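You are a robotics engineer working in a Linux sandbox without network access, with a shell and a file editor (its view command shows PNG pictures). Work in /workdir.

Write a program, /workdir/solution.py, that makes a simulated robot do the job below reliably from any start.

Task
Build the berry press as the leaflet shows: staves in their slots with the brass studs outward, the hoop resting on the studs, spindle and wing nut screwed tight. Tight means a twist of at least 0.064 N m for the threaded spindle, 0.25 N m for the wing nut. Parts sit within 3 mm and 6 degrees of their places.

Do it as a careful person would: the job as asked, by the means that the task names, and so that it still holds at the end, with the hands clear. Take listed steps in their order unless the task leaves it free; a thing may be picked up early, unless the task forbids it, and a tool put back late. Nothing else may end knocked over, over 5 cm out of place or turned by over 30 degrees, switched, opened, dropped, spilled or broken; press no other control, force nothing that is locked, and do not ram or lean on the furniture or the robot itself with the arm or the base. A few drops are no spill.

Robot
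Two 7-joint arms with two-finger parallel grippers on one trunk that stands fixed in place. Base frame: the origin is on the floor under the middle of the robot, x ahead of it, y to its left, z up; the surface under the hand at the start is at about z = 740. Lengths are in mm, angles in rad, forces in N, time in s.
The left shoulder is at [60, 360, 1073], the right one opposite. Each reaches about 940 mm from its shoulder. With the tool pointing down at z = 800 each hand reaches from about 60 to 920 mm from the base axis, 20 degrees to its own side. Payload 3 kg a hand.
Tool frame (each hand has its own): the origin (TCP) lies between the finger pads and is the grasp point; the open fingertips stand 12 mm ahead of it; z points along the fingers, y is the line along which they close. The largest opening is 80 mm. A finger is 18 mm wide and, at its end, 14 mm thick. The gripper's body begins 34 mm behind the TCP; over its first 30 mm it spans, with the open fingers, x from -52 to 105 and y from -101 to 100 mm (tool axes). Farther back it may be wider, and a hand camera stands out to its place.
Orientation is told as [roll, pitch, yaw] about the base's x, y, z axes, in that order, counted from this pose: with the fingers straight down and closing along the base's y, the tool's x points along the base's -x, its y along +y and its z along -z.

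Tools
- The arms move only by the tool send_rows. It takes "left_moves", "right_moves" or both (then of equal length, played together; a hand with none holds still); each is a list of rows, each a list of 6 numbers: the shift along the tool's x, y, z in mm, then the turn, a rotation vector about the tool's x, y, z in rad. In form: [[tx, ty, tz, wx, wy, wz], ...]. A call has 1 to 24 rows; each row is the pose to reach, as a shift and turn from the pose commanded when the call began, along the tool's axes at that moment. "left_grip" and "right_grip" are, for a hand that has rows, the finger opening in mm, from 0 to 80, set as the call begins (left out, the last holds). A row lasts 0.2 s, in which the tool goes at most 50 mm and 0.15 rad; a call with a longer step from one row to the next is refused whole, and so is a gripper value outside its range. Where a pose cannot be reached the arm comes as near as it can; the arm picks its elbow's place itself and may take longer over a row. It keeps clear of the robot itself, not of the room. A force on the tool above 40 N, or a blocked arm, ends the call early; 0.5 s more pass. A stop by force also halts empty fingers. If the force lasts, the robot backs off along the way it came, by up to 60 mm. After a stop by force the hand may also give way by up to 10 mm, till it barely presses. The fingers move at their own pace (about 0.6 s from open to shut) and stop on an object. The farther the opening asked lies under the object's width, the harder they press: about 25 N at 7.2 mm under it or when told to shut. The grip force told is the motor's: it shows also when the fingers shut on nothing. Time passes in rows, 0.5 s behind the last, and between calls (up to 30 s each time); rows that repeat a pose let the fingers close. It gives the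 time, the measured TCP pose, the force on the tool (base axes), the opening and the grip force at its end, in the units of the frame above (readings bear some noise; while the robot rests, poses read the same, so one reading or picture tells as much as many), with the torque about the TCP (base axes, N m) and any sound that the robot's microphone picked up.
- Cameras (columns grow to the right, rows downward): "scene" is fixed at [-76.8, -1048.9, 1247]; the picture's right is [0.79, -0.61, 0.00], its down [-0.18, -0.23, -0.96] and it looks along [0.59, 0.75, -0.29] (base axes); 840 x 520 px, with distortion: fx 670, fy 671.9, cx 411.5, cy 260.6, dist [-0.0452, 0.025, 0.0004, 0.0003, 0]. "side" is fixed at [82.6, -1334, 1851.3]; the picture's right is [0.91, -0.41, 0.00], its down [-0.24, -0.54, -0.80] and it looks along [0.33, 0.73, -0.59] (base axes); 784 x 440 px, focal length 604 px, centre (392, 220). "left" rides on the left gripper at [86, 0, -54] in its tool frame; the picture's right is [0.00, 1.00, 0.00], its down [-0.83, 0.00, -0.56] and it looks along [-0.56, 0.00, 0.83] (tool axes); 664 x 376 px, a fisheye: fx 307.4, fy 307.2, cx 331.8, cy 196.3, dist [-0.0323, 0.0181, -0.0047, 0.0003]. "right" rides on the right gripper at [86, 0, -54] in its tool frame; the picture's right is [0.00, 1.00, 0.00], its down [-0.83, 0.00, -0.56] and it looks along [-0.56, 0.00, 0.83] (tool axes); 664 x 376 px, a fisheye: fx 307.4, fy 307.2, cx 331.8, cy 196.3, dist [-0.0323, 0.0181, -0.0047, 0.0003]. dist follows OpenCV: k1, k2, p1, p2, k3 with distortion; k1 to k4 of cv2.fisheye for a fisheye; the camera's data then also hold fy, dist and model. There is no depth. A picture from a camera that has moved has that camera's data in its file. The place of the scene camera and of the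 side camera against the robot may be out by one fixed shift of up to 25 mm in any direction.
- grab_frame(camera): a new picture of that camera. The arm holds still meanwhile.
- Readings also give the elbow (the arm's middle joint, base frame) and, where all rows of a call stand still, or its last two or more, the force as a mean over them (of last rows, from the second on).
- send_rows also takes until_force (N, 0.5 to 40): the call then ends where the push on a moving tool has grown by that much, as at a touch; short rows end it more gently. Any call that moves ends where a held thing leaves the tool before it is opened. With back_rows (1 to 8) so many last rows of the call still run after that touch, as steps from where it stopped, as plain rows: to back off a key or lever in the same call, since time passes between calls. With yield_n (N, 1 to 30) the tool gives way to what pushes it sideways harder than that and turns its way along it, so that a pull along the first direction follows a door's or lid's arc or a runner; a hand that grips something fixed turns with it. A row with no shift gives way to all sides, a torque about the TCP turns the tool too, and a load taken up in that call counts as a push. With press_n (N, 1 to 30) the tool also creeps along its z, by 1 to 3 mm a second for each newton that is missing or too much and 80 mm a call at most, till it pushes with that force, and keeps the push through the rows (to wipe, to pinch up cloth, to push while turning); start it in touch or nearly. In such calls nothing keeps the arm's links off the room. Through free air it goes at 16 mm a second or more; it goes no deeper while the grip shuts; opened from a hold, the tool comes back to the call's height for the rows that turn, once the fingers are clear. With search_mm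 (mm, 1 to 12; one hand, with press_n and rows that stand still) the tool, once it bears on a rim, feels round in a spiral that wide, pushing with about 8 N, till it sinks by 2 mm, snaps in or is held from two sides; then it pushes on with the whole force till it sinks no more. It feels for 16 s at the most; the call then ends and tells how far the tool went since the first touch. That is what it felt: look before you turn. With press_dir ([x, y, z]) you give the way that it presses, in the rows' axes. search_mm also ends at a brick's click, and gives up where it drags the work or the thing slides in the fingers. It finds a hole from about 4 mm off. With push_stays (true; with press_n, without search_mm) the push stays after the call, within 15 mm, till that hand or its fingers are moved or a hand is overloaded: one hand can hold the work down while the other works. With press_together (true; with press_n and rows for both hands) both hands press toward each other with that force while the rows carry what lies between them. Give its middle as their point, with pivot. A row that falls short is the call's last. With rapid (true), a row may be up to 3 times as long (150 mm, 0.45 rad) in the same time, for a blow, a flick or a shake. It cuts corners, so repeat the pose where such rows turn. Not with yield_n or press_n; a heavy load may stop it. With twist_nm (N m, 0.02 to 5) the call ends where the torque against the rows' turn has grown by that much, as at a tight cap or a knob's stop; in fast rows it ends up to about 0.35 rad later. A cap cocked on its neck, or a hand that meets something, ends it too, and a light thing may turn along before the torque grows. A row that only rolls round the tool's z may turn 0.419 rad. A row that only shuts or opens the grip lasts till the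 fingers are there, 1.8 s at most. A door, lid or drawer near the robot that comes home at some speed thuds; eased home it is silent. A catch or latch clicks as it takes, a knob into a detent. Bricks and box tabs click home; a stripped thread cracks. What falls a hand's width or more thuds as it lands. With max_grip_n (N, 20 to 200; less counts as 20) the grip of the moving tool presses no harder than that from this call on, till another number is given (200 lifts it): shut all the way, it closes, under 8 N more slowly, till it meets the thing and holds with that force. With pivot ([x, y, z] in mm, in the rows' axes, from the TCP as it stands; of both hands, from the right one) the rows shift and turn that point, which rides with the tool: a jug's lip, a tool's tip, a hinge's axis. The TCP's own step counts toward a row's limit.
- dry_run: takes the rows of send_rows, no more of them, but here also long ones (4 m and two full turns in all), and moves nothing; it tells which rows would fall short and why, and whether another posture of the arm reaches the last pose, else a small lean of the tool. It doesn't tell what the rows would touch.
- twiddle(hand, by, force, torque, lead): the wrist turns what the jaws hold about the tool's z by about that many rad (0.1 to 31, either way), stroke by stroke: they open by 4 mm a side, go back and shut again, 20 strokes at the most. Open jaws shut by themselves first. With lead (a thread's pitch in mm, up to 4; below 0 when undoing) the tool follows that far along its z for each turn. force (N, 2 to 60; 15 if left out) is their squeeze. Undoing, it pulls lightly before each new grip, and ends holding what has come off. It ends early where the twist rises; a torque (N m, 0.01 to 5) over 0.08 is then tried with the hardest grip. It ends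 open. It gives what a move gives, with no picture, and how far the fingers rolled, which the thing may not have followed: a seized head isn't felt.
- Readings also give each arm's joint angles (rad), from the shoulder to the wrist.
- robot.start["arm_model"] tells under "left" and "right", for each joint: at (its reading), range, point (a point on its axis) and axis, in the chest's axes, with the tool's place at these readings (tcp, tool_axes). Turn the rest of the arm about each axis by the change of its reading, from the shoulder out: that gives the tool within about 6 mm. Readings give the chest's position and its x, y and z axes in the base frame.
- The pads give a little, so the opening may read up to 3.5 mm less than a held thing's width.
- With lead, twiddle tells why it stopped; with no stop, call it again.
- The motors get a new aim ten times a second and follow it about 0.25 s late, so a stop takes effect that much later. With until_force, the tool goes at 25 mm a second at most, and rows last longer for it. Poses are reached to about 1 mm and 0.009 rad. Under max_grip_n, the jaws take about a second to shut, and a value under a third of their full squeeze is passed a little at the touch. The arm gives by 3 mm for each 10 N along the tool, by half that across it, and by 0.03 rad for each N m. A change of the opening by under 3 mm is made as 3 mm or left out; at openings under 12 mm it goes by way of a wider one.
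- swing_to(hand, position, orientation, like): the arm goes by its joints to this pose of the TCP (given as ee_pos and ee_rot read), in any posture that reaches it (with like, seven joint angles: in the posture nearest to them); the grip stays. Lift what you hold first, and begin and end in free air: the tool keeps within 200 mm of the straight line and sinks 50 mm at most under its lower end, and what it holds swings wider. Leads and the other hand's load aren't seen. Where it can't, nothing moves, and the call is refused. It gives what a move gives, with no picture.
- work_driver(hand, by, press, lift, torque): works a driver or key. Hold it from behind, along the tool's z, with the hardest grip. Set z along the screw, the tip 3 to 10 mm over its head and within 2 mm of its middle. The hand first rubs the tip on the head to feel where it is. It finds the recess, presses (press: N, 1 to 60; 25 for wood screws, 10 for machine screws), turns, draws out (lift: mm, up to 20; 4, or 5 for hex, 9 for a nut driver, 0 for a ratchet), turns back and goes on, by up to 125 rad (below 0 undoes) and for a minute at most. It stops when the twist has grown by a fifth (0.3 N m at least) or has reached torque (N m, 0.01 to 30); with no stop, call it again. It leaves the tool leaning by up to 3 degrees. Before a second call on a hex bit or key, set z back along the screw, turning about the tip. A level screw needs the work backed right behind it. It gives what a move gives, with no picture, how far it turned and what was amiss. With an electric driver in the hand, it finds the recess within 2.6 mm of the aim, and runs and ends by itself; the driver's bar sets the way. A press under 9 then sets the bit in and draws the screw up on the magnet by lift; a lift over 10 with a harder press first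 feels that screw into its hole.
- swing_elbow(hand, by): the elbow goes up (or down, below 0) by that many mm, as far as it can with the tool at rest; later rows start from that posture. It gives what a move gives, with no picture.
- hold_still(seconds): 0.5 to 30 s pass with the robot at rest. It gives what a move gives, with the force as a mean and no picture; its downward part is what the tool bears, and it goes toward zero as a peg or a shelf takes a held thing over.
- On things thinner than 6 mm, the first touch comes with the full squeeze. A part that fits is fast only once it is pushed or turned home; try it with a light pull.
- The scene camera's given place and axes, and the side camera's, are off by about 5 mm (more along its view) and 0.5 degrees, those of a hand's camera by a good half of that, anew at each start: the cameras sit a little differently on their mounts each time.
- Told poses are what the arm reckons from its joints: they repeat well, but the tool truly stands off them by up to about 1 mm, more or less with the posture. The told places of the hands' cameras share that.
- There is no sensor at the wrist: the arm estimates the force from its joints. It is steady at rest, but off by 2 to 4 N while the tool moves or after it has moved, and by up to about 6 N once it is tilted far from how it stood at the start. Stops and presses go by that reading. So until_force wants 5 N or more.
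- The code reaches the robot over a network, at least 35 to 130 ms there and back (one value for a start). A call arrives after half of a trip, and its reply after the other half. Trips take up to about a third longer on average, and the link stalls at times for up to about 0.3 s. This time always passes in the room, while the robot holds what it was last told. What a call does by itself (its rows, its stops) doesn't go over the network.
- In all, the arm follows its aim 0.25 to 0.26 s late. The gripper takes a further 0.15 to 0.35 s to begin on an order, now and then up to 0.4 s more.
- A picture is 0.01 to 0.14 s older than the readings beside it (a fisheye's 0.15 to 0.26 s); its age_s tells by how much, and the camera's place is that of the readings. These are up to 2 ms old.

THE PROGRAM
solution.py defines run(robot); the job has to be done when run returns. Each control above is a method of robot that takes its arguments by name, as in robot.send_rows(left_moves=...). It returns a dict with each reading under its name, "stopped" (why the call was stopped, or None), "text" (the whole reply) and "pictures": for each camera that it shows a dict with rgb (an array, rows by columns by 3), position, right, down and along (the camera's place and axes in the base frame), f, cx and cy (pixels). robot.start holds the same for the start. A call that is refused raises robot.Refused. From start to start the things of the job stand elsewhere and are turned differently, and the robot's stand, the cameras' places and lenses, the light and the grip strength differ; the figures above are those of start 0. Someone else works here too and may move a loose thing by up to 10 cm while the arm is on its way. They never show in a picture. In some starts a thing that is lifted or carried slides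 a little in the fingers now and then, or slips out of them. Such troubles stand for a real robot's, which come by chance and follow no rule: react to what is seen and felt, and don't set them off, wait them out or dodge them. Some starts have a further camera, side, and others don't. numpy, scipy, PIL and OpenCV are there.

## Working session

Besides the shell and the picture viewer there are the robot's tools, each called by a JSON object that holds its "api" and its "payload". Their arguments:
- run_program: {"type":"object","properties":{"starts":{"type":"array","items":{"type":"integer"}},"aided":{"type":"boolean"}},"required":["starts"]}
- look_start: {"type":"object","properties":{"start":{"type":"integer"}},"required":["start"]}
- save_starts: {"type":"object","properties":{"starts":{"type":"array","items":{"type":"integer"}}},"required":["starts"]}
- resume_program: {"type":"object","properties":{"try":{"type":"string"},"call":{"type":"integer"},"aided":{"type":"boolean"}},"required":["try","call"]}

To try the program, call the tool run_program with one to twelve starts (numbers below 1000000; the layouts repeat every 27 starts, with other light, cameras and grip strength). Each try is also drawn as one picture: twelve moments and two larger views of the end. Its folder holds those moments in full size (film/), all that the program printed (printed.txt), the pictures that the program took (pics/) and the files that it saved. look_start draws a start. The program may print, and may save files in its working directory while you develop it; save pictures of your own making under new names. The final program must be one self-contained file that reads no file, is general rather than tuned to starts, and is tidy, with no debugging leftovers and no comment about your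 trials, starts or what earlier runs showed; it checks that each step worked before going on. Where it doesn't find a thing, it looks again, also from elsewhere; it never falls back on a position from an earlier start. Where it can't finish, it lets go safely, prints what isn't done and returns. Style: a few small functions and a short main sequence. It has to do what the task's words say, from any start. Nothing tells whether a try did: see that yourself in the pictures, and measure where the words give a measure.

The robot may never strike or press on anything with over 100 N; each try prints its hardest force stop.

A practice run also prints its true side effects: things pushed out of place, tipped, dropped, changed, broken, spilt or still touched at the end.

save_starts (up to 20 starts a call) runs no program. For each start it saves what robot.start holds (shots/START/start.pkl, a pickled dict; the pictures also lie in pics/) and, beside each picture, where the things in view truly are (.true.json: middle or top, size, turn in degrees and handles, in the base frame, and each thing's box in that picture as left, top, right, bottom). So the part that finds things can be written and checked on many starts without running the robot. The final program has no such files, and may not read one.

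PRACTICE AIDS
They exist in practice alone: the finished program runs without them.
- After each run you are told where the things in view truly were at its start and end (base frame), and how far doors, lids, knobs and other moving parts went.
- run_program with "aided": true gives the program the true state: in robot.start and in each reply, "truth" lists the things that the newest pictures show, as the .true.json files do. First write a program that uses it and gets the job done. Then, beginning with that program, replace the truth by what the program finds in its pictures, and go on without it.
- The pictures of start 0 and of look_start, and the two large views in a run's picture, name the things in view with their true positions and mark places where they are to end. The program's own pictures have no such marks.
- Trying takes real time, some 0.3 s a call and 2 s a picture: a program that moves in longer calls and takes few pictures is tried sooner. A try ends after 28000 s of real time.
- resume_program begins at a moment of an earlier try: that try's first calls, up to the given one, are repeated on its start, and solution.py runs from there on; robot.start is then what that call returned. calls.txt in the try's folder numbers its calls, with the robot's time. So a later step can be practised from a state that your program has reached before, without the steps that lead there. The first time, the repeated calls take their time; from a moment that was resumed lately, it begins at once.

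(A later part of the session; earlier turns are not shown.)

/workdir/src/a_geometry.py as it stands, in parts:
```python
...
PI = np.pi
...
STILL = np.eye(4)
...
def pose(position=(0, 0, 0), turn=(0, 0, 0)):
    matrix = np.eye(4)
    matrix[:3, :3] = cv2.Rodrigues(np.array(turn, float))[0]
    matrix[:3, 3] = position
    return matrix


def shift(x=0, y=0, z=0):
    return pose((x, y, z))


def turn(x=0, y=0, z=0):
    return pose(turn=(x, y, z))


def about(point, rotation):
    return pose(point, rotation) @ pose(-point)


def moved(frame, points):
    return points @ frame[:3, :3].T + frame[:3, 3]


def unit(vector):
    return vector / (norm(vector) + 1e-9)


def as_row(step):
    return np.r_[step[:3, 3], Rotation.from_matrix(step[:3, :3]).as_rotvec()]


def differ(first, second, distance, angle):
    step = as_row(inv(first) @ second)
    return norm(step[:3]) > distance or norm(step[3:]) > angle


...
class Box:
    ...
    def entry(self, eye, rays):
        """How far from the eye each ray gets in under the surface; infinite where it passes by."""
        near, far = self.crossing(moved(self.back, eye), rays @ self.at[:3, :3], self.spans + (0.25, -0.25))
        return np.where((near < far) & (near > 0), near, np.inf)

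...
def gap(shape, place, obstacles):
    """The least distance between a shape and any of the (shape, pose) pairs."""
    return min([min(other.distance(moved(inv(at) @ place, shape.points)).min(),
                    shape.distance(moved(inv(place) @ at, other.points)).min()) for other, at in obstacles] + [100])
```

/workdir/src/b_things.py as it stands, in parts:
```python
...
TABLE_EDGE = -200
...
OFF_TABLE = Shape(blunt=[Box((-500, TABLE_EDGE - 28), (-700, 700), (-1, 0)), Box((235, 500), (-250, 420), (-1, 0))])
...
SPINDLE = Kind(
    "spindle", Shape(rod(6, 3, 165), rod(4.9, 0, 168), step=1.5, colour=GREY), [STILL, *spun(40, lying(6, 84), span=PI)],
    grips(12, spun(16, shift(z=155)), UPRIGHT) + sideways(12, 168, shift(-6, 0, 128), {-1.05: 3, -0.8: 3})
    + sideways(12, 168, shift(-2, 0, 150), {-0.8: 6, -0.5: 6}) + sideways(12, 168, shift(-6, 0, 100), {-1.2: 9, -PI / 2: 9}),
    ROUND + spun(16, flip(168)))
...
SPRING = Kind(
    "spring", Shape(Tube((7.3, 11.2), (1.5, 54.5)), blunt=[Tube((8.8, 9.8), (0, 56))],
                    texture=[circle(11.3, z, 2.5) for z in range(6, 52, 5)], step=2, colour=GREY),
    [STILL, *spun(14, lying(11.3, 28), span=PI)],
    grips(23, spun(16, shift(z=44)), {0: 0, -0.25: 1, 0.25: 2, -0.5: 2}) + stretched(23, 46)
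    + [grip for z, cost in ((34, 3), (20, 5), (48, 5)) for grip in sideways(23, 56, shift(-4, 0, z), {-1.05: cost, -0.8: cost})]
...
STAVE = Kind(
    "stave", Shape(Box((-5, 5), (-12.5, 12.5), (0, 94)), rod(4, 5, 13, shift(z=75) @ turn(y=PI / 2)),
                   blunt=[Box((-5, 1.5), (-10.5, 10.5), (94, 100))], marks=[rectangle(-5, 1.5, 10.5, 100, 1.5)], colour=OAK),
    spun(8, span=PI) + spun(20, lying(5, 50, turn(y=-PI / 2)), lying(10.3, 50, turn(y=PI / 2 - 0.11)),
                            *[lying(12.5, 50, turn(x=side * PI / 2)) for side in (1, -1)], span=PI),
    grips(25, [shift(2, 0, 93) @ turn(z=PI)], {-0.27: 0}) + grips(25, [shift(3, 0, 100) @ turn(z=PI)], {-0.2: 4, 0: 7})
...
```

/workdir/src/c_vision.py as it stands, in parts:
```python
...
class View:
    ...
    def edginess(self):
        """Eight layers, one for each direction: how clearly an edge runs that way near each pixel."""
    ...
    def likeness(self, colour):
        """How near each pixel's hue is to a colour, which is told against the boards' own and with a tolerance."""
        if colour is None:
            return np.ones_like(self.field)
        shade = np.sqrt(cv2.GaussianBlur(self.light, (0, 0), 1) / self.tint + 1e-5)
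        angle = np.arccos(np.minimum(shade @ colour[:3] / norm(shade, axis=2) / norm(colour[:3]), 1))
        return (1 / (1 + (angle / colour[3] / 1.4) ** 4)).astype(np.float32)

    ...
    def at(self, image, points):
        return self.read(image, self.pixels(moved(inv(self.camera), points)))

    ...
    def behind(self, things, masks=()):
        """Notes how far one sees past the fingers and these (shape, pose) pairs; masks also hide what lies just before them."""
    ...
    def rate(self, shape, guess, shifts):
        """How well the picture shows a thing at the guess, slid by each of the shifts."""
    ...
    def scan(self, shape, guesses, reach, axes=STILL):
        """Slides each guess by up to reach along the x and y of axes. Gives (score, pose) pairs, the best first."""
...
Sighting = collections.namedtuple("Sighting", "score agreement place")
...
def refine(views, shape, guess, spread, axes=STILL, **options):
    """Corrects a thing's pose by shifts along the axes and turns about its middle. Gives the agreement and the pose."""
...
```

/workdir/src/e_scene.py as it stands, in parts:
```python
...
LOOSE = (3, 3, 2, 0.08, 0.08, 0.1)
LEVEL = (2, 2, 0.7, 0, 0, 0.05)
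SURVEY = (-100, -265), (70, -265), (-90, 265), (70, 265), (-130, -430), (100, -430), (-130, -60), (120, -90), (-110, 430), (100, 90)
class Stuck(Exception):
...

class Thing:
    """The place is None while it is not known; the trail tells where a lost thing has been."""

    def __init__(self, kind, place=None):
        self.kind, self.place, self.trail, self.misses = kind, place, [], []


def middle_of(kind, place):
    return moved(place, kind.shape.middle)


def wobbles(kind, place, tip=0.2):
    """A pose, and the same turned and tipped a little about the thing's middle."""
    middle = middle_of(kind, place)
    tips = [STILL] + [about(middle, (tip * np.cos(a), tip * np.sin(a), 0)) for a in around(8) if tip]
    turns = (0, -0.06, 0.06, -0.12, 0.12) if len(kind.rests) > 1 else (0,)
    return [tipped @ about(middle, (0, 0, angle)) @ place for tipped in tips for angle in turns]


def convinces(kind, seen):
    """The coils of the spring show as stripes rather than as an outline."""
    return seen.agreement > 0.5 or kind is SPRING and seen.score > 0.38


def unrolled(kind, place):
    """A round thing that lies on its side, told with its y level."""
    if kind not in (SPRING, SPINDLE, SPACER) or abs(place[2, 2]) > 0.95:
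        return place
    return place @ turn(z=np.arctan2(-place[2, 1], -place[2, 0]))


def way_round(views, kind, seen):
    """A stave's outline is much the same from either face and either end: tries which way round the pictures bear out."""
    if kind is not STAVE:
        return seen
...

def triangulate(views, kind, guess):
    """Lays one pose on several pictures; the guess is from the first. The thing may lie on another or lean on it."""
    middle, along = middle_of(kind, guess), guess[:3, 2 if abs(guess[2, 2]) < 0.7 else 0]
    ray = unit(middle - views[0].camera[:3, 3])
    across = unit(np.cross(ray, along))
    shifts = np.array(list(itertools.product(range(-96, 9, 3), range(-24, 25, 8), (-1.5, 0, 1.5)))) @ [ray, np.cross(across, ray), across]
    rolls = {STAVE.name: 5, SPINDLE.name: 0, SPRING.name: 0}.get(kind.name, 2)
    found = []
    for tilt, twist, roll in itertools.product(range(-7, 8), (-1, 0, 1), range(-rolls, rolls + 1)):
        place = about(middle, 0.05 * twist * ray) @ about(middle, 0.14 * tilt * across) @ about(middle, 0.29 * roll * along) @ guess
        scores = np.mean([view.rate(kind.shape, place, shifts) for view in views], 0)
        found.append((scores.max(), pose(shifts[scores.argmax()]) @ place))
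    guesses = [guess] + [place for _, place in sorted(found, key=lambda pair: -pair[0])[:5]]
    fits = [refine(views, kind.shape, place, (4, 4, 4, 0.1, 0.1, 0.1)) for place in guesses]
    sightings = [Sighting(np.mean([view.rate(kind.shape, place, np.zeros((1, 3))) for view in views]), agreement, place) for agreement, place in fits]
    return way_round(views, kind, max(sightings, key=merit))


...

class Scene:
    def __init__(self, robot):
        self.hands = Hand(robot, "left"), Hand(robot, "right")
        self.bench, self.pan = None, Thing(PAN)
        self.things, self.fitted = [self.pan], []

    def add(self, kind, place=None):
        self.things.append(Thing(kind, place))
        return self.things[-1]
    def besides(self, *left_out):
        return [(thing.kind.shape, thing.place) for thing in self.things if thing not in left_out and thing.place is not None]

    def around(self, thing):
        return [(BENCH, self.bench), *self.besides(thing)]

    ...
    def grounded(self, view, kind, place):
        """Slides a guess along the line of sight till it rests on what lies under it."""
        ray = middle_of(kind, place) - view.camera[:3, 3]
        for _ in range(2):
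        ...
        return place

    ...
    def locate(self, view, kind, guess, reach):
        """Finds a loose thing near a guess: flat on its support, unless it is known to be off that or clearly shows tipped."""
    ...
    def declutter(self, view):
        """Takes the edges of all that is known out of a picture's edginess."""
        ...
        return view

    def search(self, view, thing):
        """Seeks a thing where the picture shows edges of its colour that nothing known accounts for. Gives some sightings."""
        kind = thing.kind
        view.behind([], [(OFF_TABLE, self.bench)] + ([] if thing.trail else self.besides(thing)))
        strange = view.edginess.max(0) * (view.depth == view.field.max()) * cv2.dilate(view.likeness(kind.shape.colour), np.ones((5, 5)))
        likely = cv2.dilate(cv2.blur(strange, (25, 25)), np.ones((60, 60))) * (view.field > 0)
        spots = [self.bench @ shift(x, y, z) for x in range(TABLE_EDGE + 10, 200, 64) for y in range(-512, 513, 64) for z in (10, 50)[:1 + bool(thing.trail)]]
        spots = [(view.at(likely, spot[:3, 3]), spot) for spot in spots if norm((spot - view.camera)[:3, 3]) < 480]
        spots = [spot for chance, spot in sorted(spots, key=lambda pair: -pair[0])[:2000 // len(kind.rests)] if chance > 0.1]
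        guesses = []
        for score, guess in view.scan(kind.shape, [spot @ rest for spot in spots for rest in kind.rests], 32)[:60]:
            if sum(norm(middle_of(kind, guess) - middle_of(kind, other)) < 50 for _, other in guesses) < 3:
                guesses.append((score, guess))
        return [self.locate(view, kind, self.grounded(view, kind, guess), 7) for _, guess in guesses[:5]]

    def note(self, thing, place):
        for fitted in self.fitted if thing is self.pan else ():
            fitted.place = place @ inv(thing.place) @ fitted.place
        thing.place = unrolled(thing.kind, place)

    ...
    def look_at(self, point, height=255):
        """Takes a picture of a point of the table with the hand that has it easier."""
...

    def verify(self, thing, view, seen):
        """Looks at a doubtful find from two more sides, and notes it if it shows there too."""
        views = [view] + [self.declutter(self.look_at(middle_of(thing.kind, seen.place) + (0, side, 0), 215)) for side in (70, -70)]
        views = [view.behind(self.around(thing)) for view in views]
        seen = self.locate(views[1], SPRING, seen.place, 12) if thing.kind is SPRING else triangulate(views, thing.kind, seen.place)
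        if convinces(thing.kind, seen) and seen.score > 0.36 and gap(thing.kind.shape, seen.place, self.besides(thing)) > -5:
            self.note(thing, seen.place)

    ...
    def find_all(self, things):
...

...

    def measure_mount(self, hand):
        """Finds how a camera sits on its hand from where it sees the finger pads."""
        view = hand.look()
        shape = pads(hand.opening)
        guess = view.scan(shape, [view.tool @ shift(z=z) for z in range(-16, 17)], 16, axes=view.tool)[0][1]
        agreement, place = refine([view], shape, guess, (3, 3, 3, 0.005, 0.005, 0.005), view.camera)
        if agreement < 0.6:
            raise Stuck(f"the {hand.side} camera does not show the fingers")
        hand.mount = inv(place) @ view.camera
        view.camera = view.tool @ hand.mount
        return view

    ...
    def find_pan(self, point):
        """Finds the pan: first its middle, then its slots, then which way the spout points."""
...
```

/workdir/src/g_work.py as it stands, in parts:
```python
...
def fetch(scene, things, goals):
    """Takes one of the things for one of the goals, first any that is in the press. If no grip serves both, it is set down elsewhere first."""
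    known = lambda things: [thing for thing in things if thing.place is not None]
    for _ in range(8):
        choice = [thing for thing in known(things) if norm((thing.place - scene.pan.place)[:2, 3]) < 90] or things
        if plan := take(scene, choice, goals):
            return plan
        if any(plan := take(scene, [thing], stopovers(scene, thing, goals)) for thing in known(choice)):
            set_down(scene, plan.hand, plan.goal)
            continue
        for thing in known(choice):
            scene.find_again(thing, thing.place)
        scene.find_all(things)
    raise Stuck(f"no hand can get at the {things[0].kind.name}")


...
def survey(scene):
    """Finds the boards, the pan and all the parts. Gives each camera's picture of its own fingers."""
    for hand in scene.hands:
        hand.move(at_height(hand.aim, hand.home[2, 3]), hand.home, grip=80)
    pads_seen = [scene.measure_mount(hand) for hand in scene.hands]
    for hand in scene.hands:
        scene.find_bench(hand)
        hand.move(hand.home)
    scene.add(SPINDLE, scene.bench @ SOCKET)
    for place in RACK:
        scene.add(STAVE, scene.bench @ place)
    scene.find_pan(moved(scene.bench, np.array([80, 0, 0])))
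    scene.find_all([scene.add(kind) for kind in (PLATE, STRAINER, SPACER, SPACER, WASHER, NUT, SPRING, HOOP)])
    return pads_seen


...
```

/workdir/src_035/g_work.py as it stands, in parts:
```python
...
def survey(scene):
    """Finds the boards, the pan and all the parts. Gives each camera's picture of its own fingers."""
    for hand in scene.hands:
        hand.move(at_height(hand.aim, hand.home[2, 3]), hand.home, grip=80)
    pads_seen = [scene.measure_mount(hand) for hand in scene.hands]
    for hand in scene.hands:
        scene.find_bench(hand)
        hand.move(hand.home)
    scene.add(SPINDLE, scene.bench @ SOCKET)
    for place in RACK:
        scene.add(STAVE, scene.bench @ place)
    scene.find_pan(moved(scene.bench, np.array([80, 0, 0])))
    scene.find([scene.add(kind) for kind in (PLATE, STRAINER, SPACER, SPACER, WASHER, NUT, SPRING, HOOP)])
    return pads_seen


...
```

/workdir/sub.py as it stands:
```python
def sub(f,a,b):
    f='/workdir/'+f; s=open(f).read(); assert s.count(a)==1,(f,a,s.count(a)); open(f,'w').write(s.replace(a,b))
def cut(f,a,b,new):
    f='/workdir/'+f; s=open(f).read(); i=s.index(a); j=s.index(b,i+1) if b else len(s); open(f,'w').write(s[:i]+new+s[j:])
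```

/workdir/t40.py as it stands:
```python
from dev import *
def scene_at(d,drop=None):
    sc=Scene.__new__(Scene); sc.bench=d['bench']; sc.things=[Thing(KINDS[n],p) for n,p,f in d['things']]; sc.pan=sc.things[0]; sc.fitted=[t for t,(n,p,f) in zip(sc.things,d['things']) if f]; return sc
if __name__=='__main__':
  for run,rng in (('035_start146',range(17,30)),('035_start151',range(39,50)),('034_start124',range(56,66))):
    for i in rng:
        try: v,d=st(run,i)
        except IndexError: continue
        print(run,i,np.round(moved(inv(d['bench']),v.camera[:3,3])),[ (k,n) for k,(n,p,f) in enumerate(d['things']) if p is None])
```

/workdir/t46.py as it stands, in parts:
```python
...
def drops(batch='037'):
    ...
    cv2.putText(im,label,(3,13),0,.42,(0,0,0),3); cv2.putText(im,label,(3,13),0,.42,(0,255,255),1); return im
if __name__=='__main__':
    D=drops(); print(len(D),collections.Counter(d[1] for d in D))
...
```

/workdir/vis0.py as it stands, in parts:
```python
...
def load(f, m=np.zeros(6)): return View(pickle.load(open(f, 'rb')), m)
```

View /workdir/v/a.png

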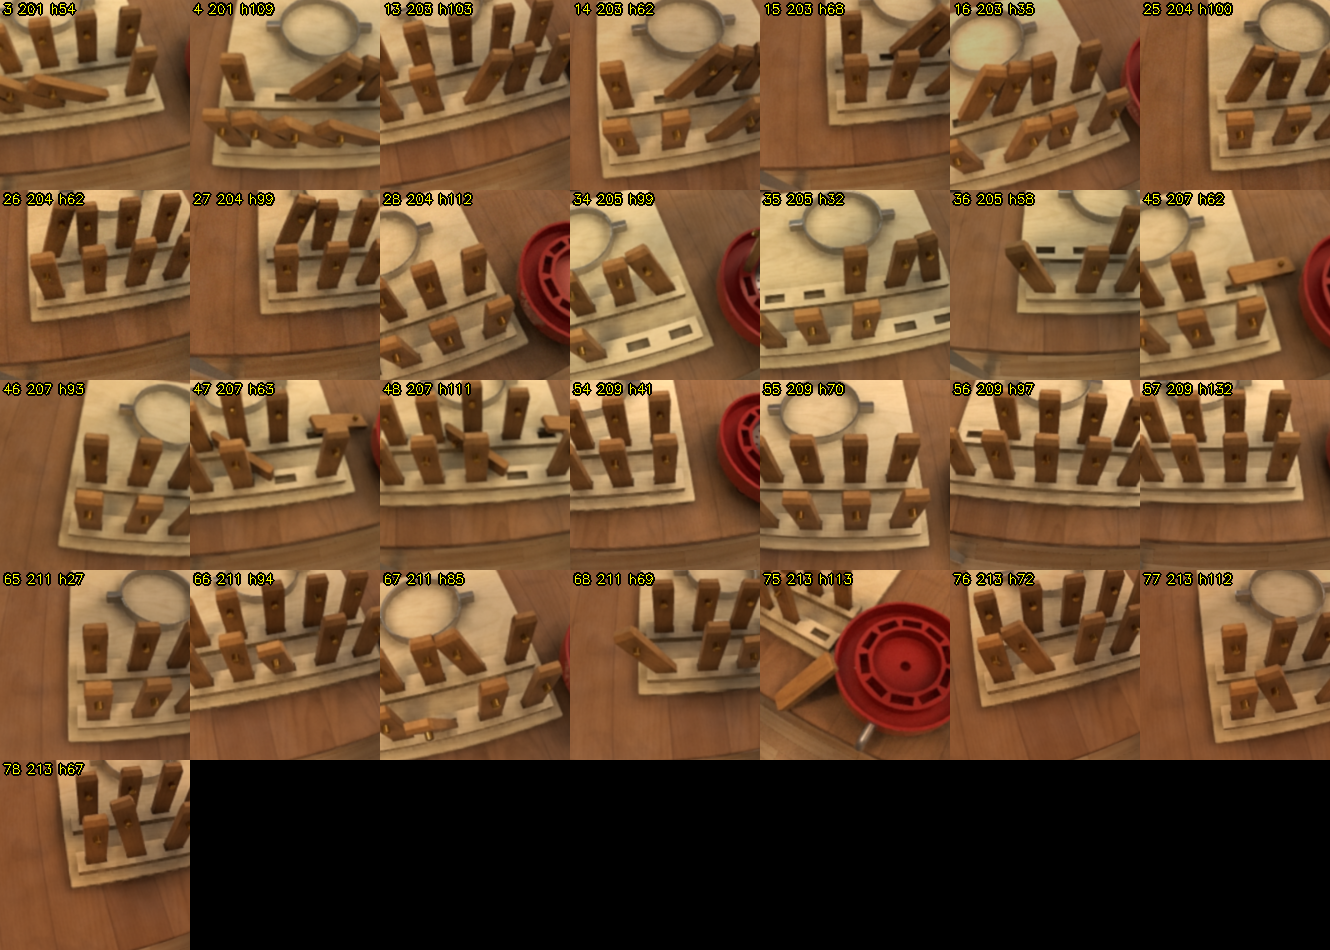

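View /workdir/v/b.png

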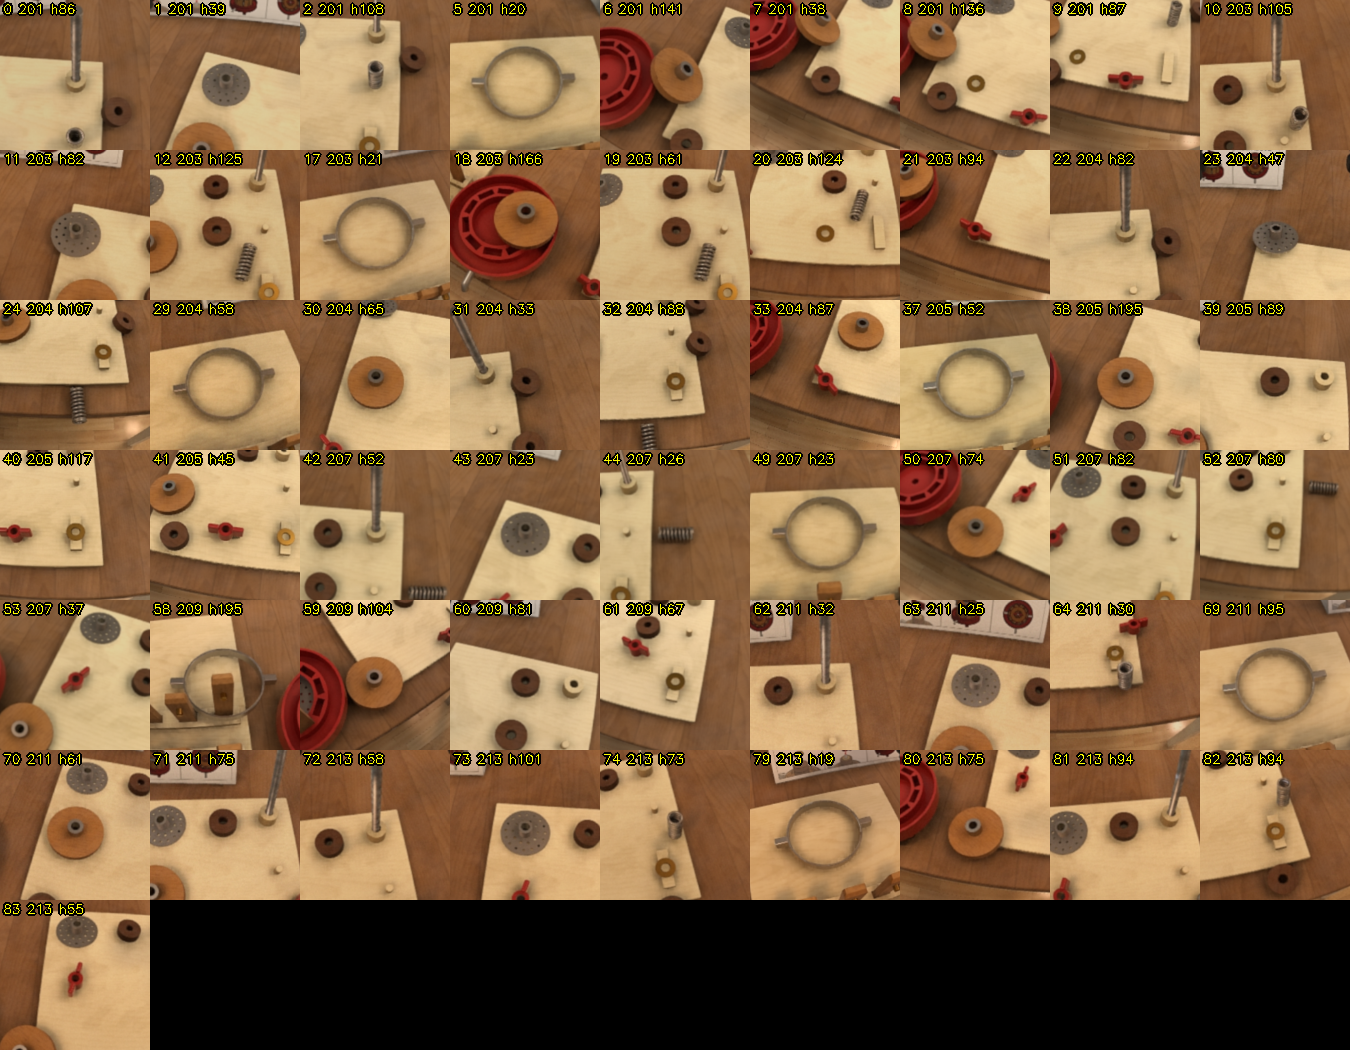

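```bash
cd /workdir && grep -h "  ! " runs/037_*/log.txt | grep -v "twid\|touch\|heard" | cut -c1-400 | head -5; cat > t47.py <<'EOF'
from t46 import *
D=drops()
def staves_truth(d): return [t for t in d['truth'] if 'stave' in t['name']]
def pose_of(t,views):
    """best pose for a truth entry: bbox centre, yaw, tilt"""
    best=[]
    for a in around(36) if t['tilt']>1.5 else [0]:
      for dy in (0,) if t['tilt']<50 else around(12):
        R=pose(turn=np.radians(t['tilt'])*np.array([np.cos(a),np.sin(a),0]))@turn(z=np.radians(t['yaw']-90)+dy)
        P=pose(np.array(t['centre'],float))@R@pose(-STAVE.shape.middle)
        best.append((np.mean([v.scan(STAVE.shape,[P],2)[0][0] for v in views]),P))
    fits=[refine(views,STAVE.shape,P,LOOSE) for _,P in sorted(best,key=lambda p:-p[0])[:3]]
    return max(fits,key=lambda f:f[0])
if __name__=='__main__':
    out={}; ims=[]
    for n,(run,k,idx,vs,origin,loss) in enumerate(D):
        if k!='stave': continue
        V=[st(run,i) for i in vs]; d=V[1][1]; views=[v.behind([]) for v,_ in V[:4]]
        T={tuple(t['centre']):t for _,dd in V for t in staves_truth(dd)}
        before=staves_truth(st(run,vs[0]-1)[1])
        poses=[]
        for t in T.values():
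            ag,P=pose_of(t,views); poses.append((t,ag,P))
        out[n]=poses
        t,ag,P=min(poses,key=lambda p:min([norm(np.subtract(p[0]['centre'],middle_of(STAVE,origin)))])+1000*any(norm(np.subtract(p[0]['centre'],b['centre']))<1.5 and norm(np.subtract(b['centre'],middle_of(STAVE,origin)))>10 for b in before))
        print(n,len(poses),'tilt',t['tilt'],'ag %.2f'%ag,np.round(np.subtract(t['centre'],middle_of(STAVE,origin))),np.round(middle_of(STAVE,P)-t['centre']),np.round((inv(origin)@P)[:3,2],2),'others',[round(p[0]['tilt']) for p in poses if p[0] is not t and p[0]['tilt']>2])
        out[n]=(P,poses)
    pickle.dump(out,open('stavegt.pkl','wb'))
EOF
python3 t47.py
```

```text
[400 516s]   ! send r F passed its limit at 44 N (the readings are from after the stop) [824.8, -476.4, 864.2] [0.2, 1.3, 2.0] 60.0  
[278 378s]   ! send l the held thing left the tool [613.1, 262.6, 907.3] [-0.2, 0.4, 0.4] 0.0  
[61 122s]   ! send l F passed its limit at 40 N (the readings are from after the stop) [578.2, 93.4, 793.9] [5.1, 4.0, 1.6] 2.9  stopped in row 4 (left hand): the force on the tool passed its limit at 40 N (the readings are from after the stop); the commanded pose is now the measured one
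[427 560s]   ! send r the held thing left the tool [661.3, -516.8, 859.4] [1.0, -0.6, -0.5] 0.0  
3 10 tilt 52 ag 0.72 [  1.  30. -13.] [ 0. -0.  2.] [ 0.   -0.78  0.63] others [5, 24, 41]
4 10 tilt 33 ag 0.74 [ -2. -40.   8.] [-1. -1.  2.] [0.05 0.53 0.85] others [5, 24, 41, 52, 26, 7]
13 10 tilt 19 ag 0.73 [ -1. -13.  -0.] [-0. -1.  1.] [0.01 0.32 0.95] others []
14 10 tilt 33 ag 0.76 [  0. -36.   9.] [-1.  0.  1.] [0.01 0.53 0.85] others [19, 22, 3]
15 10 tilt 0 ag 0.72 [ 0.  0. -1.] [-1.  0. -0.] [-0.04  0.    1.  ] others [19, 33, 22, 3]
16 10 tilt 1 ag 0.68 [ 1.  2. -1.] [-1.  0.  2.] [ 0.02 -0.03  1.  ] others [19, 31, 20]
25 10 tilt 21 ag 0.74 [  6. -14.  -0.] [-1. -1.  2.] [-0.11  0.33  0.94] others []
26 10 tilt 0 ag 0.70 [ 1.  0. -1.] [-2.  0.  1.] [-0.03  0.    1.  ] others [21]
27 10 tilt 0 ag 0.72 [ 1. -0. -1.] [-1.  0. -0.] [-0.04  0.    1.  ] others [20]
28 10 tilt 0 ag 0.65 [ 1. -1. -1.] [-1.  1.  1.] [-0.01  0.    1.  ] others [20]
34 10 tilt 19 ag 0.72 [ 5. 13. -0.] [-1.  0.  2.] [-0.08 -0.32  0.95] others []
35 10 tilt 0 ag 0.71 [ 1.  0. -1.] [-1.  0.  1.] [-0.01  0.    1.  ] others [19]
36 10 tilt 20 ag 0.75 [ 3. 15.  0.] [ 0. -0.  1.] [-0.04 -0.34  0.94] others [19]
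45 10 tilt 109 ag 0.71 [ 21. -44. -36.] [-0. -0.  0.] [-0.18  0.93 -0.32] others []
46 10 tilt 0 ag 0.70 [-0.  0. -1.] [-0. -0.  0.] [-0.02 -0.    1.  ] others [109]
47 10 tilt 90 ag 0.50 [ 38.  54. -27.] [-1.  1.  3.] [-0.66 -0.75  0.04] others [12, 109]
48 10 tilt 0 ag 0.70 [ 0. -0. -1.] [-1.  0. -0.] [-0.04  0.    1.  ] others [90, 12, 109]
54 10 tilt 0 ag 0.67 [ 1.  0. -1.] [-1. -0.  1.] [-0.02  0.    1.  ] others []
55 10 tilt 0 ag 0.74 [-0. -0. -1.] [-1.  0.  1.] [-0.02  0.    1.  ] others []
56 10 tilt 0 ag 0.73 [ 0. -1. -1.] [-1. -0.  0.] [-0.03 -0.    1.  ] others []
57 10 tilt 0 ag 0.72 [ 1.  0. -1.] [-1. -0.  0.] [-0.04  0.    1.  ] others []
65 10 tilt 0 ag 0.73 [ 1.  0. -0.] [-1. -1. -0.] [-0.02  0.    1.  ] others []
66 10 tilt 16 ag 0.68 [-8.  9. -1.] [-1. -0.  1.] [ 0.2  -0.2   0.96] others []
67 10 tilt 19 ag 0.75 [-0. 13.  0.] [-0.  0.  1.] [ 0.   -0.32  0.95] others [16]
68 10 tilt 27 ag 0.76 [-0. 19. -1.] [0. 0. 2.] [ 0.01 -0.45  0.89] others [16, 19]
75 10 tilt 126 ag 0.74 [-70. -27. -33.] [1. 0. 1.] [ 0.67 -0.45 -0.59] others []
76 10 tilt 21 ag 0.74 [ 5. 14. -1.] [-0.  0.  1.] [-0.11 -0.34  0.93] others [126]
77 10 tilt 0 ag 0.72 [-0.  0. -1.] [-1.  0.  0.] [-0.03  0.    1.  ] others [20, 126]
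78 10 tilt 0 ag 0.71 [-1. -1. -0.] [-1.  1.  0.] [-0.03  0.    1.  ] others [19, 126]
```

```bash
cd /workdir && cat > t48.py <<'EOF'
from t46 import *
D=drops(); GT=pickle.load(open('stavegt.pkl','rb'))
def setup(n):
    run,k,idx,vs,origin,loss=D[n]; V=[st(run,i) for i in vs]; sc=scene_at(V[0][1]); th=sc.things[idx]; th.trail=[middle_of(th.kind,origin),middle_of(th.kind,loss)]
    prev=[m for m in GT if m<n and D[m][0]==run]
    if prev:
        old=[P for t,ag,P in GT[prev[-1]][1]]
        for t in sc.things:
            if t.kind is STAVE and t is not th and t not in sc.fitted: t.place=None
        old=[P for P in old if norm((P-origin)[:2,3])>12 and not any(norm((P-f.place)[:3,3])<8 for f in sc.fitted)]
        for t,P in zip([t for t in sc.things if t.kind is STAVE and t is not th and t not in sc.fitted],old): t.place=P
    return sc,th,[v for v,_ in V],origin,loss
def leanings(place):
    return [about(place[:3,3],place[:3,:3]@(x,y,0))@shift(z=4)@place for x in np.arange(-1,1.01,.08) for y in (-.45,-.22,0,.22,.45)]
def err(P,n):
    e=[(norm(middle_of(STAVE,P)-middle_of(STAVE,Q)),norm(as_row(inv(Q)@P)[3:]),Q is GT[n][0]) for t,ag,Q in GT[n][1]]
    d,a,own=min(e); return f'{"OWN" if own else "oth"} {d:4.1f} {a:.2f}' if d<8 else 'FALSE %d'%d
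def joint(views,kind,P):
    ag,P=refine(views,kind.shape,P,(4,4,4,.1,.1,.1)); return Sighting(np.mean([v.rate(kind.shape,P,np.zeros((1,3))) for v in views]),ag,P)
if __name__=='__main__':
  for n in GT:
    sc,th,V,origin,loss=setup(n); t=time.time()
    views=[sc.declutter(V[i]).behind(sc.around(th)) for i in (0,2,3)]
    c=[g for v in views for g in v.scan(STAVE.shape,leanings(origin),16)[:2]]
    s=max((joint(views,STAVE,P) for _,P in c),key=merit); s=way_round(views,STAVE,s)
    s1=joint(views[:1],STAVE,c[0][1])
    print(n,f'{c[0][0]:.2f} single {s1.score:.2f} {s1.agreement:.2f} {err(s1.place,n)} | {s.score:.2f} {s.agreement:.2f} {err(s.place,n)} | true',np.round(joint(views,STAVE,GT[n][0])[:2],2),f'{time.time()-t:.0f}s')
EOF
python3 t48.py
```

```text
3 0.41 single 0.47 0.77 OWN  1.4 0.01 | 0.46 0.77 OWN  0.4 0.00 | true [0.46 0.77] 3s
4 0.38 single 0.37 0.69 FALSE 16 | 0.43 0.70 OWN  1.3 0.01 | true [0.44 0.73] 2s
13 0.47 single 0.50 0.79 OWN  1.6 0.01 | 0.44 0.75 OWN  0.6 0.02 | true [0.44 0.76] 2s
14 0.39 single 0.37 0.63 FALSE 22 | 0.43 0.70 OWN  1.5 0.01 | true [0.43 0.76] 2s
15 0.46 single 0.49 0.78 OWN  2.4 0.01 | 0.52 0.76 OWN  0.7 0.02 | true [0.52 0.76] 2s
16 0.46 single 0.46 0.70 OWN  0.4 0.02 | 0.45 0.74 OWN  0.2 0.01 | true [0.45 0.73] 2s
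25 0.48 single 0.41 0.86 OWN  0.2 0.00 | 0.48 0.76 OWN  0.4 0.01 | true [0.48 0.76] 2s
26 0.48 single 0.48 0.55 FALSE 8 | 0.45 0.72 OWN  0.7 0.02 | true [0.45 0.72] 2s
27 0.51 single 0.50 0.80 OWN  2.4 0.01 | 0.50 0.76 OWN  0.9 0.02 | true [0.49 0.76] 2s
28 0.47 single 0.48 0.78 OWN  0.7 0.01 | 0.49 0.73 OWN  0.2 0.00 | true [0.48 0.73] 2s
34 0.64 single 0.63 0.76 OWN  2.0 0.06 | 0.61 0.77 OWN  0.1 0.00 | true [0.6  0.77] 2s
35 0.52 single 0.55 0.77 OWN  1.5 0.03 | 0.57 0.74 OWN  0.3 0.01 | true [0.57 0.74] 2s
36 0.57 single 0.58 0.77 OWN  1.3 0.01 | 0.60 0.77 OWN  0.1 0.00 | true [0.6  0.77] 2s
45 0.39 single 0.38 0.29 FALSE 49 | 0.32 0.31 FALSE 45 | true [0.6  0.72] 2s
46 0.53 single 0.57 0.79 OWN  1.7 0.01 | 0.51 0.75 OWN  0.3 0.01 | true [0.51 0.75] 2s
47 0.27 single 0.23 0.35 FALSE 42 | 0.21 0.42 FALSE 40 | true [0.3  0.67] 2s
48 0.45 single 0.42 0.80 OWN  2.8 0.02 | 0.44 0.73 OWN  0.8 0.03 | true [0.43 0.73] 2s
54 0.47 single 0.48 0.76 OWN  1.1 0.06 | 0.49 0.69 OWN  0.3 0.00 | true [0.49 0.69] 2s
55 0.39 single 0.46 0.80 OWN  0.7 0.01 | 0.47 0.81 OWN  0.6 0.02 | true [0.47 0.81] 2s
56 0.49 single 0.45 0.73 OWN  1.8 0.04 | 0.48 0.74 OWN  0.6 0.02 | true [0.48 0.74] 3s
57 0.48 single 0.44 0.55 OWN  7.3 0.08 | 0.48 0.73 OWN  0.8 0.02 | true [0.48 0.74] 2s
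65 0.55 single 0.55 0.80 OWN  3.4 0.05 | 0.52 0.78 OWN  0.4 0.01 | true [0.52 0.78] 2s
66 0.59 single 0.58 0.65 OWN  1.3 0.03 | 0.55 0.69 OWN  0.3 0.01 | true [0.54 0.7 ] 3s
67 0.43 single 0.43 0.68 OWN  0.8 0.04 | 0.45 0.75 OWN  0.3 0.01 | true [0.45 0.75] 2s
68 0.57 single 0.61 0.74 OWN  0.5 0.01 | 0.60 0.77 OWN  0.1 0.00 | true [0.6  0.77] 2s
75 0.27 single 0.22 0.47 FALSE 44 | 0.16 0.41 FALSE 44 | true [0.66 0.73] 2s
76 0.58 single 0.56 0.66 OWN  1.4 0.06 | 0.55 0.76 OWN  0.6 0.02 | true [0.54 0.77] 2s
77 0.56 single 0.58 0.78 OWN  1.0 0.02 | 0.55 0.77 OWN  1.0 0.03 | true [0.55 0.77] 2s
78 0.51 single 0.45 0.47 OWN  1.8 0.15 | 0.48 0.75 OWN  0.7 0.02 | true [0.48 0.75] 2s
```

```bash
cd /workdir && grep -h "follow.*stave" runs/03[45]_*/log.txt | awk '{print $6,$7}' | cut -c1-10 | sort | awk '{k=$1" "substr($2,1,3); c[k]++} END{for(k in c) print k,c[k]}' | sort | tr '\n' ';'; echo; for k in spindle strainer spring hoop pressure spacer washer wing; do echo -n "$k: "; grep -h "follow.* $k" runs/03[45]_*/log.txt | grep True | sed 's/.*True //; s/ .*//' | awk -F/ '{m=0; for(i=1;i<=NF;i++) if($i>m) m=$i; print m}' | sort -n | awk '{a[NR]=$1} END{print a[1],a[2],a[3],a[int(NR/2)],a[NR],NR}'; done
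cat > /tmp/e5.py <<'EOF'
from sub import *
cut('src/e_scene.py','class Thing:','def unrolled(','''class Thing:
    """The place is None while it is not known; the misses are tool poses at which gripping it failed."""

    def __init__(self, kind, place=None):
        self.kind, self.place, self.misses = kind, place, []


def middle_of(kind, place):
    return moved(place, kind.shape.middle)


def wobbles(kind, place, tip=0.2):
    """A pose, and the same turned and tipped a little about the thing's middle."""
    middle = middle_of(kind, place)
    tips = [STILL] + [about(middle, (tip * np.cos(a), tip * np.sin(a), 0)) for a in around(8) if tip]
    turns = (0, -0.06, 0.06, -0.12, 0.12) if len(kind.rests) > 1 else (0,)
    return [tipped @ about(middle, (0, 0, angle)) @ place for tipped in tips for angle in turns]


def leanings(place):
    """Poses of a stave that keeps its foot where it was, but leans."""
    return [place @ pose((0, 0, 4), (x, y, 0)) for x in np.arange(-1, 1.01, 0.08) for y in (-0.45, -0.22, 0, 0.22, 0.45)]


def convinces(kind, seen):
    """The coils of the spring show as stripes rather than as an outline; a stave's few straight edges are soon matched by chance."""
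    return seen.score > 0.35 if kind is SPRING else seen.agreement > (0.62 if kind is STAVE else 0.5)


def merit(seen):
    return seen.score * seen.agreement


''')
cut('src/e_scene.py','def triangulate(','class Scene:','''def triangulate(views, view, kind, guess):
    """Of the poses that look much like the guess in one picture, those that suit all pictures best."""
    middle, along = middle_of(kind, guess), guess[:3, 2 if abs(guess[2, 2]) < 0.7 else 0]
    ray = unit(middle - view.camera[:3, 3])
    across = unit(np.cross(ray, along))
    shifts = np.array(list(itertools.product(range(-99, 31, 3), range(-24, 25, 8), (-1.5, 0, 1.5)))) @ [ray, np.cross(across, ray), across]
    tilts, rolls = {STAVE.name: (8, 5), SPINDLE.name: (7, 0), SPRING.name: (0, 0)}.get(kind.name, (4, 2))
    found = []
    for tilt, twist, roll in itertools.product(range(-tilts, tilts + 1), (-1, 0, 1), range(-rolls, rolls + 1)):
        place = about(middle, 0.05 * twist * ray) @ about(middle, 0.14 * tilt * across) @ about(middle, 0.29 * roll * along) @ guess
        scores = sum(view.rate(kind.shape, place, shifts) for view in views)
        found.append((scores.max(), pose(shifts[scores.argmax()]) @ place))
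    return [place for _, place in sorted(found, key=lambda pair: -pair[0])[:3]]


''')
cut('src/e_scene.py','    def search(','    def note(','''    def search(self, view, thing):
        """Seeks a thing wherever the picture shows edges of its colour that nothing known accounts for."""
        kind = thing.kind
        view.behind([], [(OFF_TABLE, self.bench), *self.besides(thing)])
        strange = view.edginess.max(0) * (view.depth == view.field.max()) * cv2.dilate(view.likeness(kind.shape.colour), np.ones((5, 5)))
        likely = cv2.dilate(cv2.blur(strange, (25, 25)), np.ones((60, 60))) * (view.field > 0)
        spots = [self.bench @ shift(x, y, 10) for x in range(TABLE_EDGE + 10, 200, 64) for y in range(-512, 513, 64)]
        spots = [(view.at(likely, spot[:3, 3]), spot) for spot in spots if norm((spot - view.camera)[:3, 3]) < 480]
        spots = [spot for chance, spot in sorted(spots, key=lambda pair: -pair[0])[:2000 // len(kind.rests)] if chance > 0.1]
        guesses = view.scan(kind.shape, [spot @ rest for spot in spots for rest in kind.rests], 32)[:5]
        found = [self.locate(view, kind, self.grounded(view, kind, guess), 7) for _, guess in guesses]
        return max(found, key=merit, default=Sighting(0, 0, None))

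''')
cut('src/e_scene.py','    def verify(','    def measure_mount(','''    def nearby(self, views, thing, place):
        """Guesses for a thing that has shifted or tipped a little from a pose."""
        kind = thing.kind
        places = leanings(place) if kind is STAVE else wobbles(kind, place, 0.2 * (kind is not SPRING))
        return [guess for view in views for _, guess in view.behind(self.around(thing)).scan(kind.shape, places, 16)[:2]]

    def fallen(self, views, thing, place):
        """Guesses for a thing that has fallen over near a pose, maybe onto something."""
        kind, (x, y, _) = thing.kind, middle_of(thing.kind, place)
        spots = [shift(x + dx, y + dy, self.bench[2, 3] + 22) for dx in (-60, 0, 60) for dy in (-60, 0, 60)]
        found = [(*view.behind([]).scan(kind.shape, [spot @ rest for rest in kind.rests], 30)[0], view) for view in views for spot in spots]
        views = [view.behind(self.around(thing)) for view in views]
        return [place for _, guess, view in sorted(found, key=lambda entry: -entry[0])[:6] for place in triangulate(views, view, kind, guess)]

    def confirm(self, thing, place):
        """Looks at a place from three sides. Tells whether the thing is there or near by, and if so notes its pose."""
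        kind, thing.place = thing.kind, None
        views = [self.declutter(self.look_at(middle_of(kind, place) + (0, side, 0), 215)) for side in (0, 70, -70)]
        for guessing in self.nearby, self.fallen:
            fits = [refine(views, kind.shape, guess, LEVEL if kind is SPRING else (4, 4, 4, 0.1, 0.1, 0.1)) for guess in guessing(views, thing, place)]
            found = [Sighting(np.mean([view.rate(kind.shape, at, np.zeros((1, 3))) for view in views]), agreement, at) for agreement, at in fits]
            for seen in sorted(found, key=merit, reverse=True)[:3]:
                seen = way_round(views, kind, seen)
                if seen.score > 0.28 and convinces(kind, seen) and gap(kind.shape, seen.place, self.around(thing)[1:]) > -6:
                    self.note(thing, seen.place)
                    return True
        return False

    def find(self, things):
        """Looks at one part of the table after another till all the things are found."""
        doubts = []
        for x, y in SURVEY:
            missing = [thing for thing in things if thing.place is None]
            view = missing and self.declutter(self.look_at(moved(self.bench, np.array([x, y, 0]))))
            for thing in missing:
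                score, agreement, place = self.search(view, thing)
                if score > 0.52 and agreement > 0.53 and thing.kind not in (STAVE, SPINDLE):
                    self.note(thing, place)
                elif score > 0.36 and agreement > 0.4 and all(other is not thing or differ(place, doubt, 30, PI) for other, doubt in doubts):
                    doubts.append((thing, place))
                    self.confirm(thing, place)
        for thing in things:
            if thing.place is None:
                raise Stuck(f"the {thing.kind.name} is nowhere to be seen")

    def find_again(self, thing, *places):
        """For a thing that does not show where it should: tries the likely places. Failing that, it has no place for now."""
        if thing is self.pan:
            return self.find_pan(thing.place[:3, 3])
        any(self.confirm(thing, place) for place in places)

''')
sub('src/g_work.py','scene.find_all(things)','scene.find(things)')
sub('src/g_work.py','scene.find_all([scene.add','scene.find([scene.add')
EOF
PYTHONPATH=/workdir python3 /tmp/e5.py
cat > t49.py <<'EOF'
from t48 import *
def trial(sc,th,views,place):
    it=iter(views); sc.look_at=lambda *a:next(it); stage=[0]; old=sc.fallen
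    def f(*a): stage[0]=1; return old(*a)
    sc.fallen=f; wr=globals()['way_round']; last=[]
    import dev
    def w(*a): last.append(wr(*a)); return last[-1]
    dev.way_round=w; t=time.time(); ok=sc.confirm(th,place); dev.way_round=wr
    return ok,f'{"OK " if ok else "NO "}{"fallen" if stage[0] else "near"} {last[-1].score:.2f} {last[-1].agreement:.2f} {time.time()-t:.0f}s'
if __name__=='__main__':
  ns=[int(a) for a in sys.argv[2:]] or range(int(sys.argv[1]),len(D),2); res={}
  for n in ns:
    sc,th,V,origin,loss=setup(n); far=norm((origin-loss)[:2,3])>60
    if far: print(n,th.kind.name,'far'); continue
    ok,txt=trial(sc,th,[V[0],V[2],V[3]],origin); e=''
    if ok and th.kind is STAVE: e=err(th.place,n)
    elif ok:
        tr=[t for t in st(D[n][0],D[n][3][1])[1]['truth'] if th.kind.name.split()[-1] in t['name']]
        e=(f"err {np.round(middle_of(th.kind,th.place)-tr[0]['centre'])} tilt {tr[0]['tilt']:.0f}" if tr and norm(middle_of(th.kind,th.place)-tr[0]['centre'])<40 else f'moved {np.round((th.place-origin)[:3,3])}')+f' ({np.degrees(np.arccos(th.place[2,2])):.0f})'
    print(n,th.kind.name[:7],txt,e,flush=True); res[n]=th.place
  pickle.dump(res,open(f'/tmp/t49_{sys.argv[1]}.pkl','wb'))
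EOF
(python3 t49.py 0 > /tmp/o0 2>&1 & python3 t49.py 1 > /tmp/o1 2>&1; wait); sort -k2,2 -k1,1n /tmp/o0 /tmp/o1 | awk '!($2=="stave" && $4=="near" && $8=="OWN")' | sed 's/\.  */ /g'
```

```text
False 0.1 4;False 0.2 10;False 0.3 15;False 0.4 10;True 0.2 2;True 0.3 6;True 0.5 7;True 0.6 29;True 0.7 108;True 0.8 14;
spindle: 0.52 0.54 0.60 0.71 0.80 29
strainer: 0.68 0.69 0.70 0.78 0.86 17
spring: 0.28 0.29 0.37 0.47 0.77 20
hoop: 0.53 0.54 0.55 0.61 0.70 14
pressure: 0.58 0.58 0.73 0.78 0.89 15
spacer: 0.53 0.55 0.58 0.73 0.85 36
washer: 0.65 0.66 0.69 0.73 0.82 12
wing: 0.55 0.55 0.56 0.64 0.88 28
5 hoop OK near 0.64 0.53 1s err [ 1 -0 1.] tilt 0 (1)
17 hoop OK near 0.67 0.61 1s err [-0 -1 -0.] tilt 0 (1)
29 hoop OK near 0.67 0.63 2s err [-1 0 0.] tilt 0 (1)
37 hoop OK near 0.68 0.66 2s err [ 0 -1 -1.] tilt 0 (1)
49 hoop OK near 0.63 0.56 2s err [1 1 0.] tilt 0 (1)
58 hoop far
69 hoop OK near 0.69 0.62 2s err [ 0 -1 -0.] tilt 0 (1)
79 hoop OK near 0.68 0.67 2s err [-0 -0 0.] tilt 0 (1)
30 pressur OK near 0.76 0.93 1s err [-0 -0 0.] tilt 0 (0)
38 pressur OK fallen 0.75 0.92 26s err [-1 -1 0.] tilt 0 (0)
50 pressur OK near 0.71 0.86 1s err [-0 0 0.] tilt 0 (0)
59 pressur OK near 0.66 0.82 2s err [ 0 -0 -0.] tilt 0 (0)
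70 pressur OK near 0.75 0.91 1s err [-1 -1 -0.] tilt 0 (0)
80 pressur OK near 0.71 0.81 2s err [1 0 0.] tilt 13 (13)
6 pressure plate far
18 pressure plate far
7 spacer OK near 0.66 0.82 1s moved [-1 -0 1.] (2)
19 spacer OK near 0.77 0.87 1s moved [-1 0 -0.] (1)
31 spacer OK near 0.57 0.76 1s err [-0 0 1.] tilt 15 (15)
39 spacer OK near 0.76 0.86 1s err [-0 -0 0.] tilt 0 (1)
51 spacer OK near 0.76 0.88 2s moved [-0 0 -1.] (1)
60 spacer OK near 0.76 0.84 1s err [-0 -1 1.] tilt 0 (1)
71 spacer OK near 0.68 0.85 2s err [-0 -0 -1.] tilt 0 (1)
81 spacer OK near 0.74 0.84 2s err [0 1 1.] tilt 0 (1)
0 spindle OK fallen 0.38 0.70 14s moved [-1 -1 1.] (0)
10 spindle OK fallen 0.35 0.70 14s moved [-2 -0 24.] (0)
22 spindle OK near 0.42 0.85 2s moved [-0 -0 1.] (0)
42 spindle OK fallen 0.37 0.68 15s moved [-2 -0 40.] (0)
62 spindle OK near 0.39 0.70 1s moved [-1 -0 1.] (0)
72 spindle OK near 0.39 0.80 2s moved [-2 1 1.] (0)
2 spring OK near 0.51 0.76 1s err [-1 -0 2.] tilt 0 (0)
12 spring far
24 spring OK fallen 0.45 0.50 5s err [-1 0 1.] tilt 90 (91)
44 spring OK near 0.38 0.44 1s err [-0 -1 -1.] tilt 90 (90)
64 spring OK near 0.44 0.63 1s err [-1 0 0.] tilt 0 (0)
74 spring OK near 0.53 0.73 1s err [ 1 -0 2.] tilt 0 (0)
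14 stave OK near 0.30 0.62 3s FALSE 20
45 stave OK fallen 0.60 0.72 96s OWN  0.6 0.01
47 stave NO fallen 0.40 0.53 97s 
75 stave far
1 straine OK near 0.74 0.85 1s err [ 0 -0 1.] tilt 0 (0)
11 straine OK near 0.70 0.83 1s err [ 0 -1 -0.] tilt 0 (0)
23 straine OK near 0.67 0.71 1s err [ 0 0 -1.] tilt 13 (13)
43 straine OK near 0.72 0.83 2s err [ 0 -1 1.] tilt 0 (0)
63 straine OK near 0.74 0.86 2s err [-2 0 -0.] tilt 0 (0)
73 straine OK near 0.73 0.85 2s err [ 1 -0 1.] tilt 0 (0)
8 washer far
20 washer far
32 washer OK near 0.64 0.72 1s moved [-1 -1 1.] (3)
40 washer OK near 0.67 0.76 1s moved [-2 0 0.] (3)
52 washer OK near 0.64 0.68 1s moved [-1 -1 2.] (3)
61 washer OK near 0.64 0.67 1s moved [-1 -0 1.] (2)
82 washer OK near 0.62 0.71 1s moved [-1 1 1.] (2)
9 wing nu OK near 0.64 0.83 1s moved [ 0 -1 -1.] (2)
21 wing nu OK near 0.57 0.77 1s moved [-1 -1 1.] (1)
33 wing nu OK near 0.51 0.80 1s moved [-2 -2 1.] (2)
41 wing nu OK near 0.69 0.81 2s moved [-1 -0 -0.] (0)
53 wing nu OK near 0.63 0.77 2s moved [-1 -1 1.] (2)
83 wing nu OK near 0.66 0.74 2s moved [-0 1 1.] (1)
```

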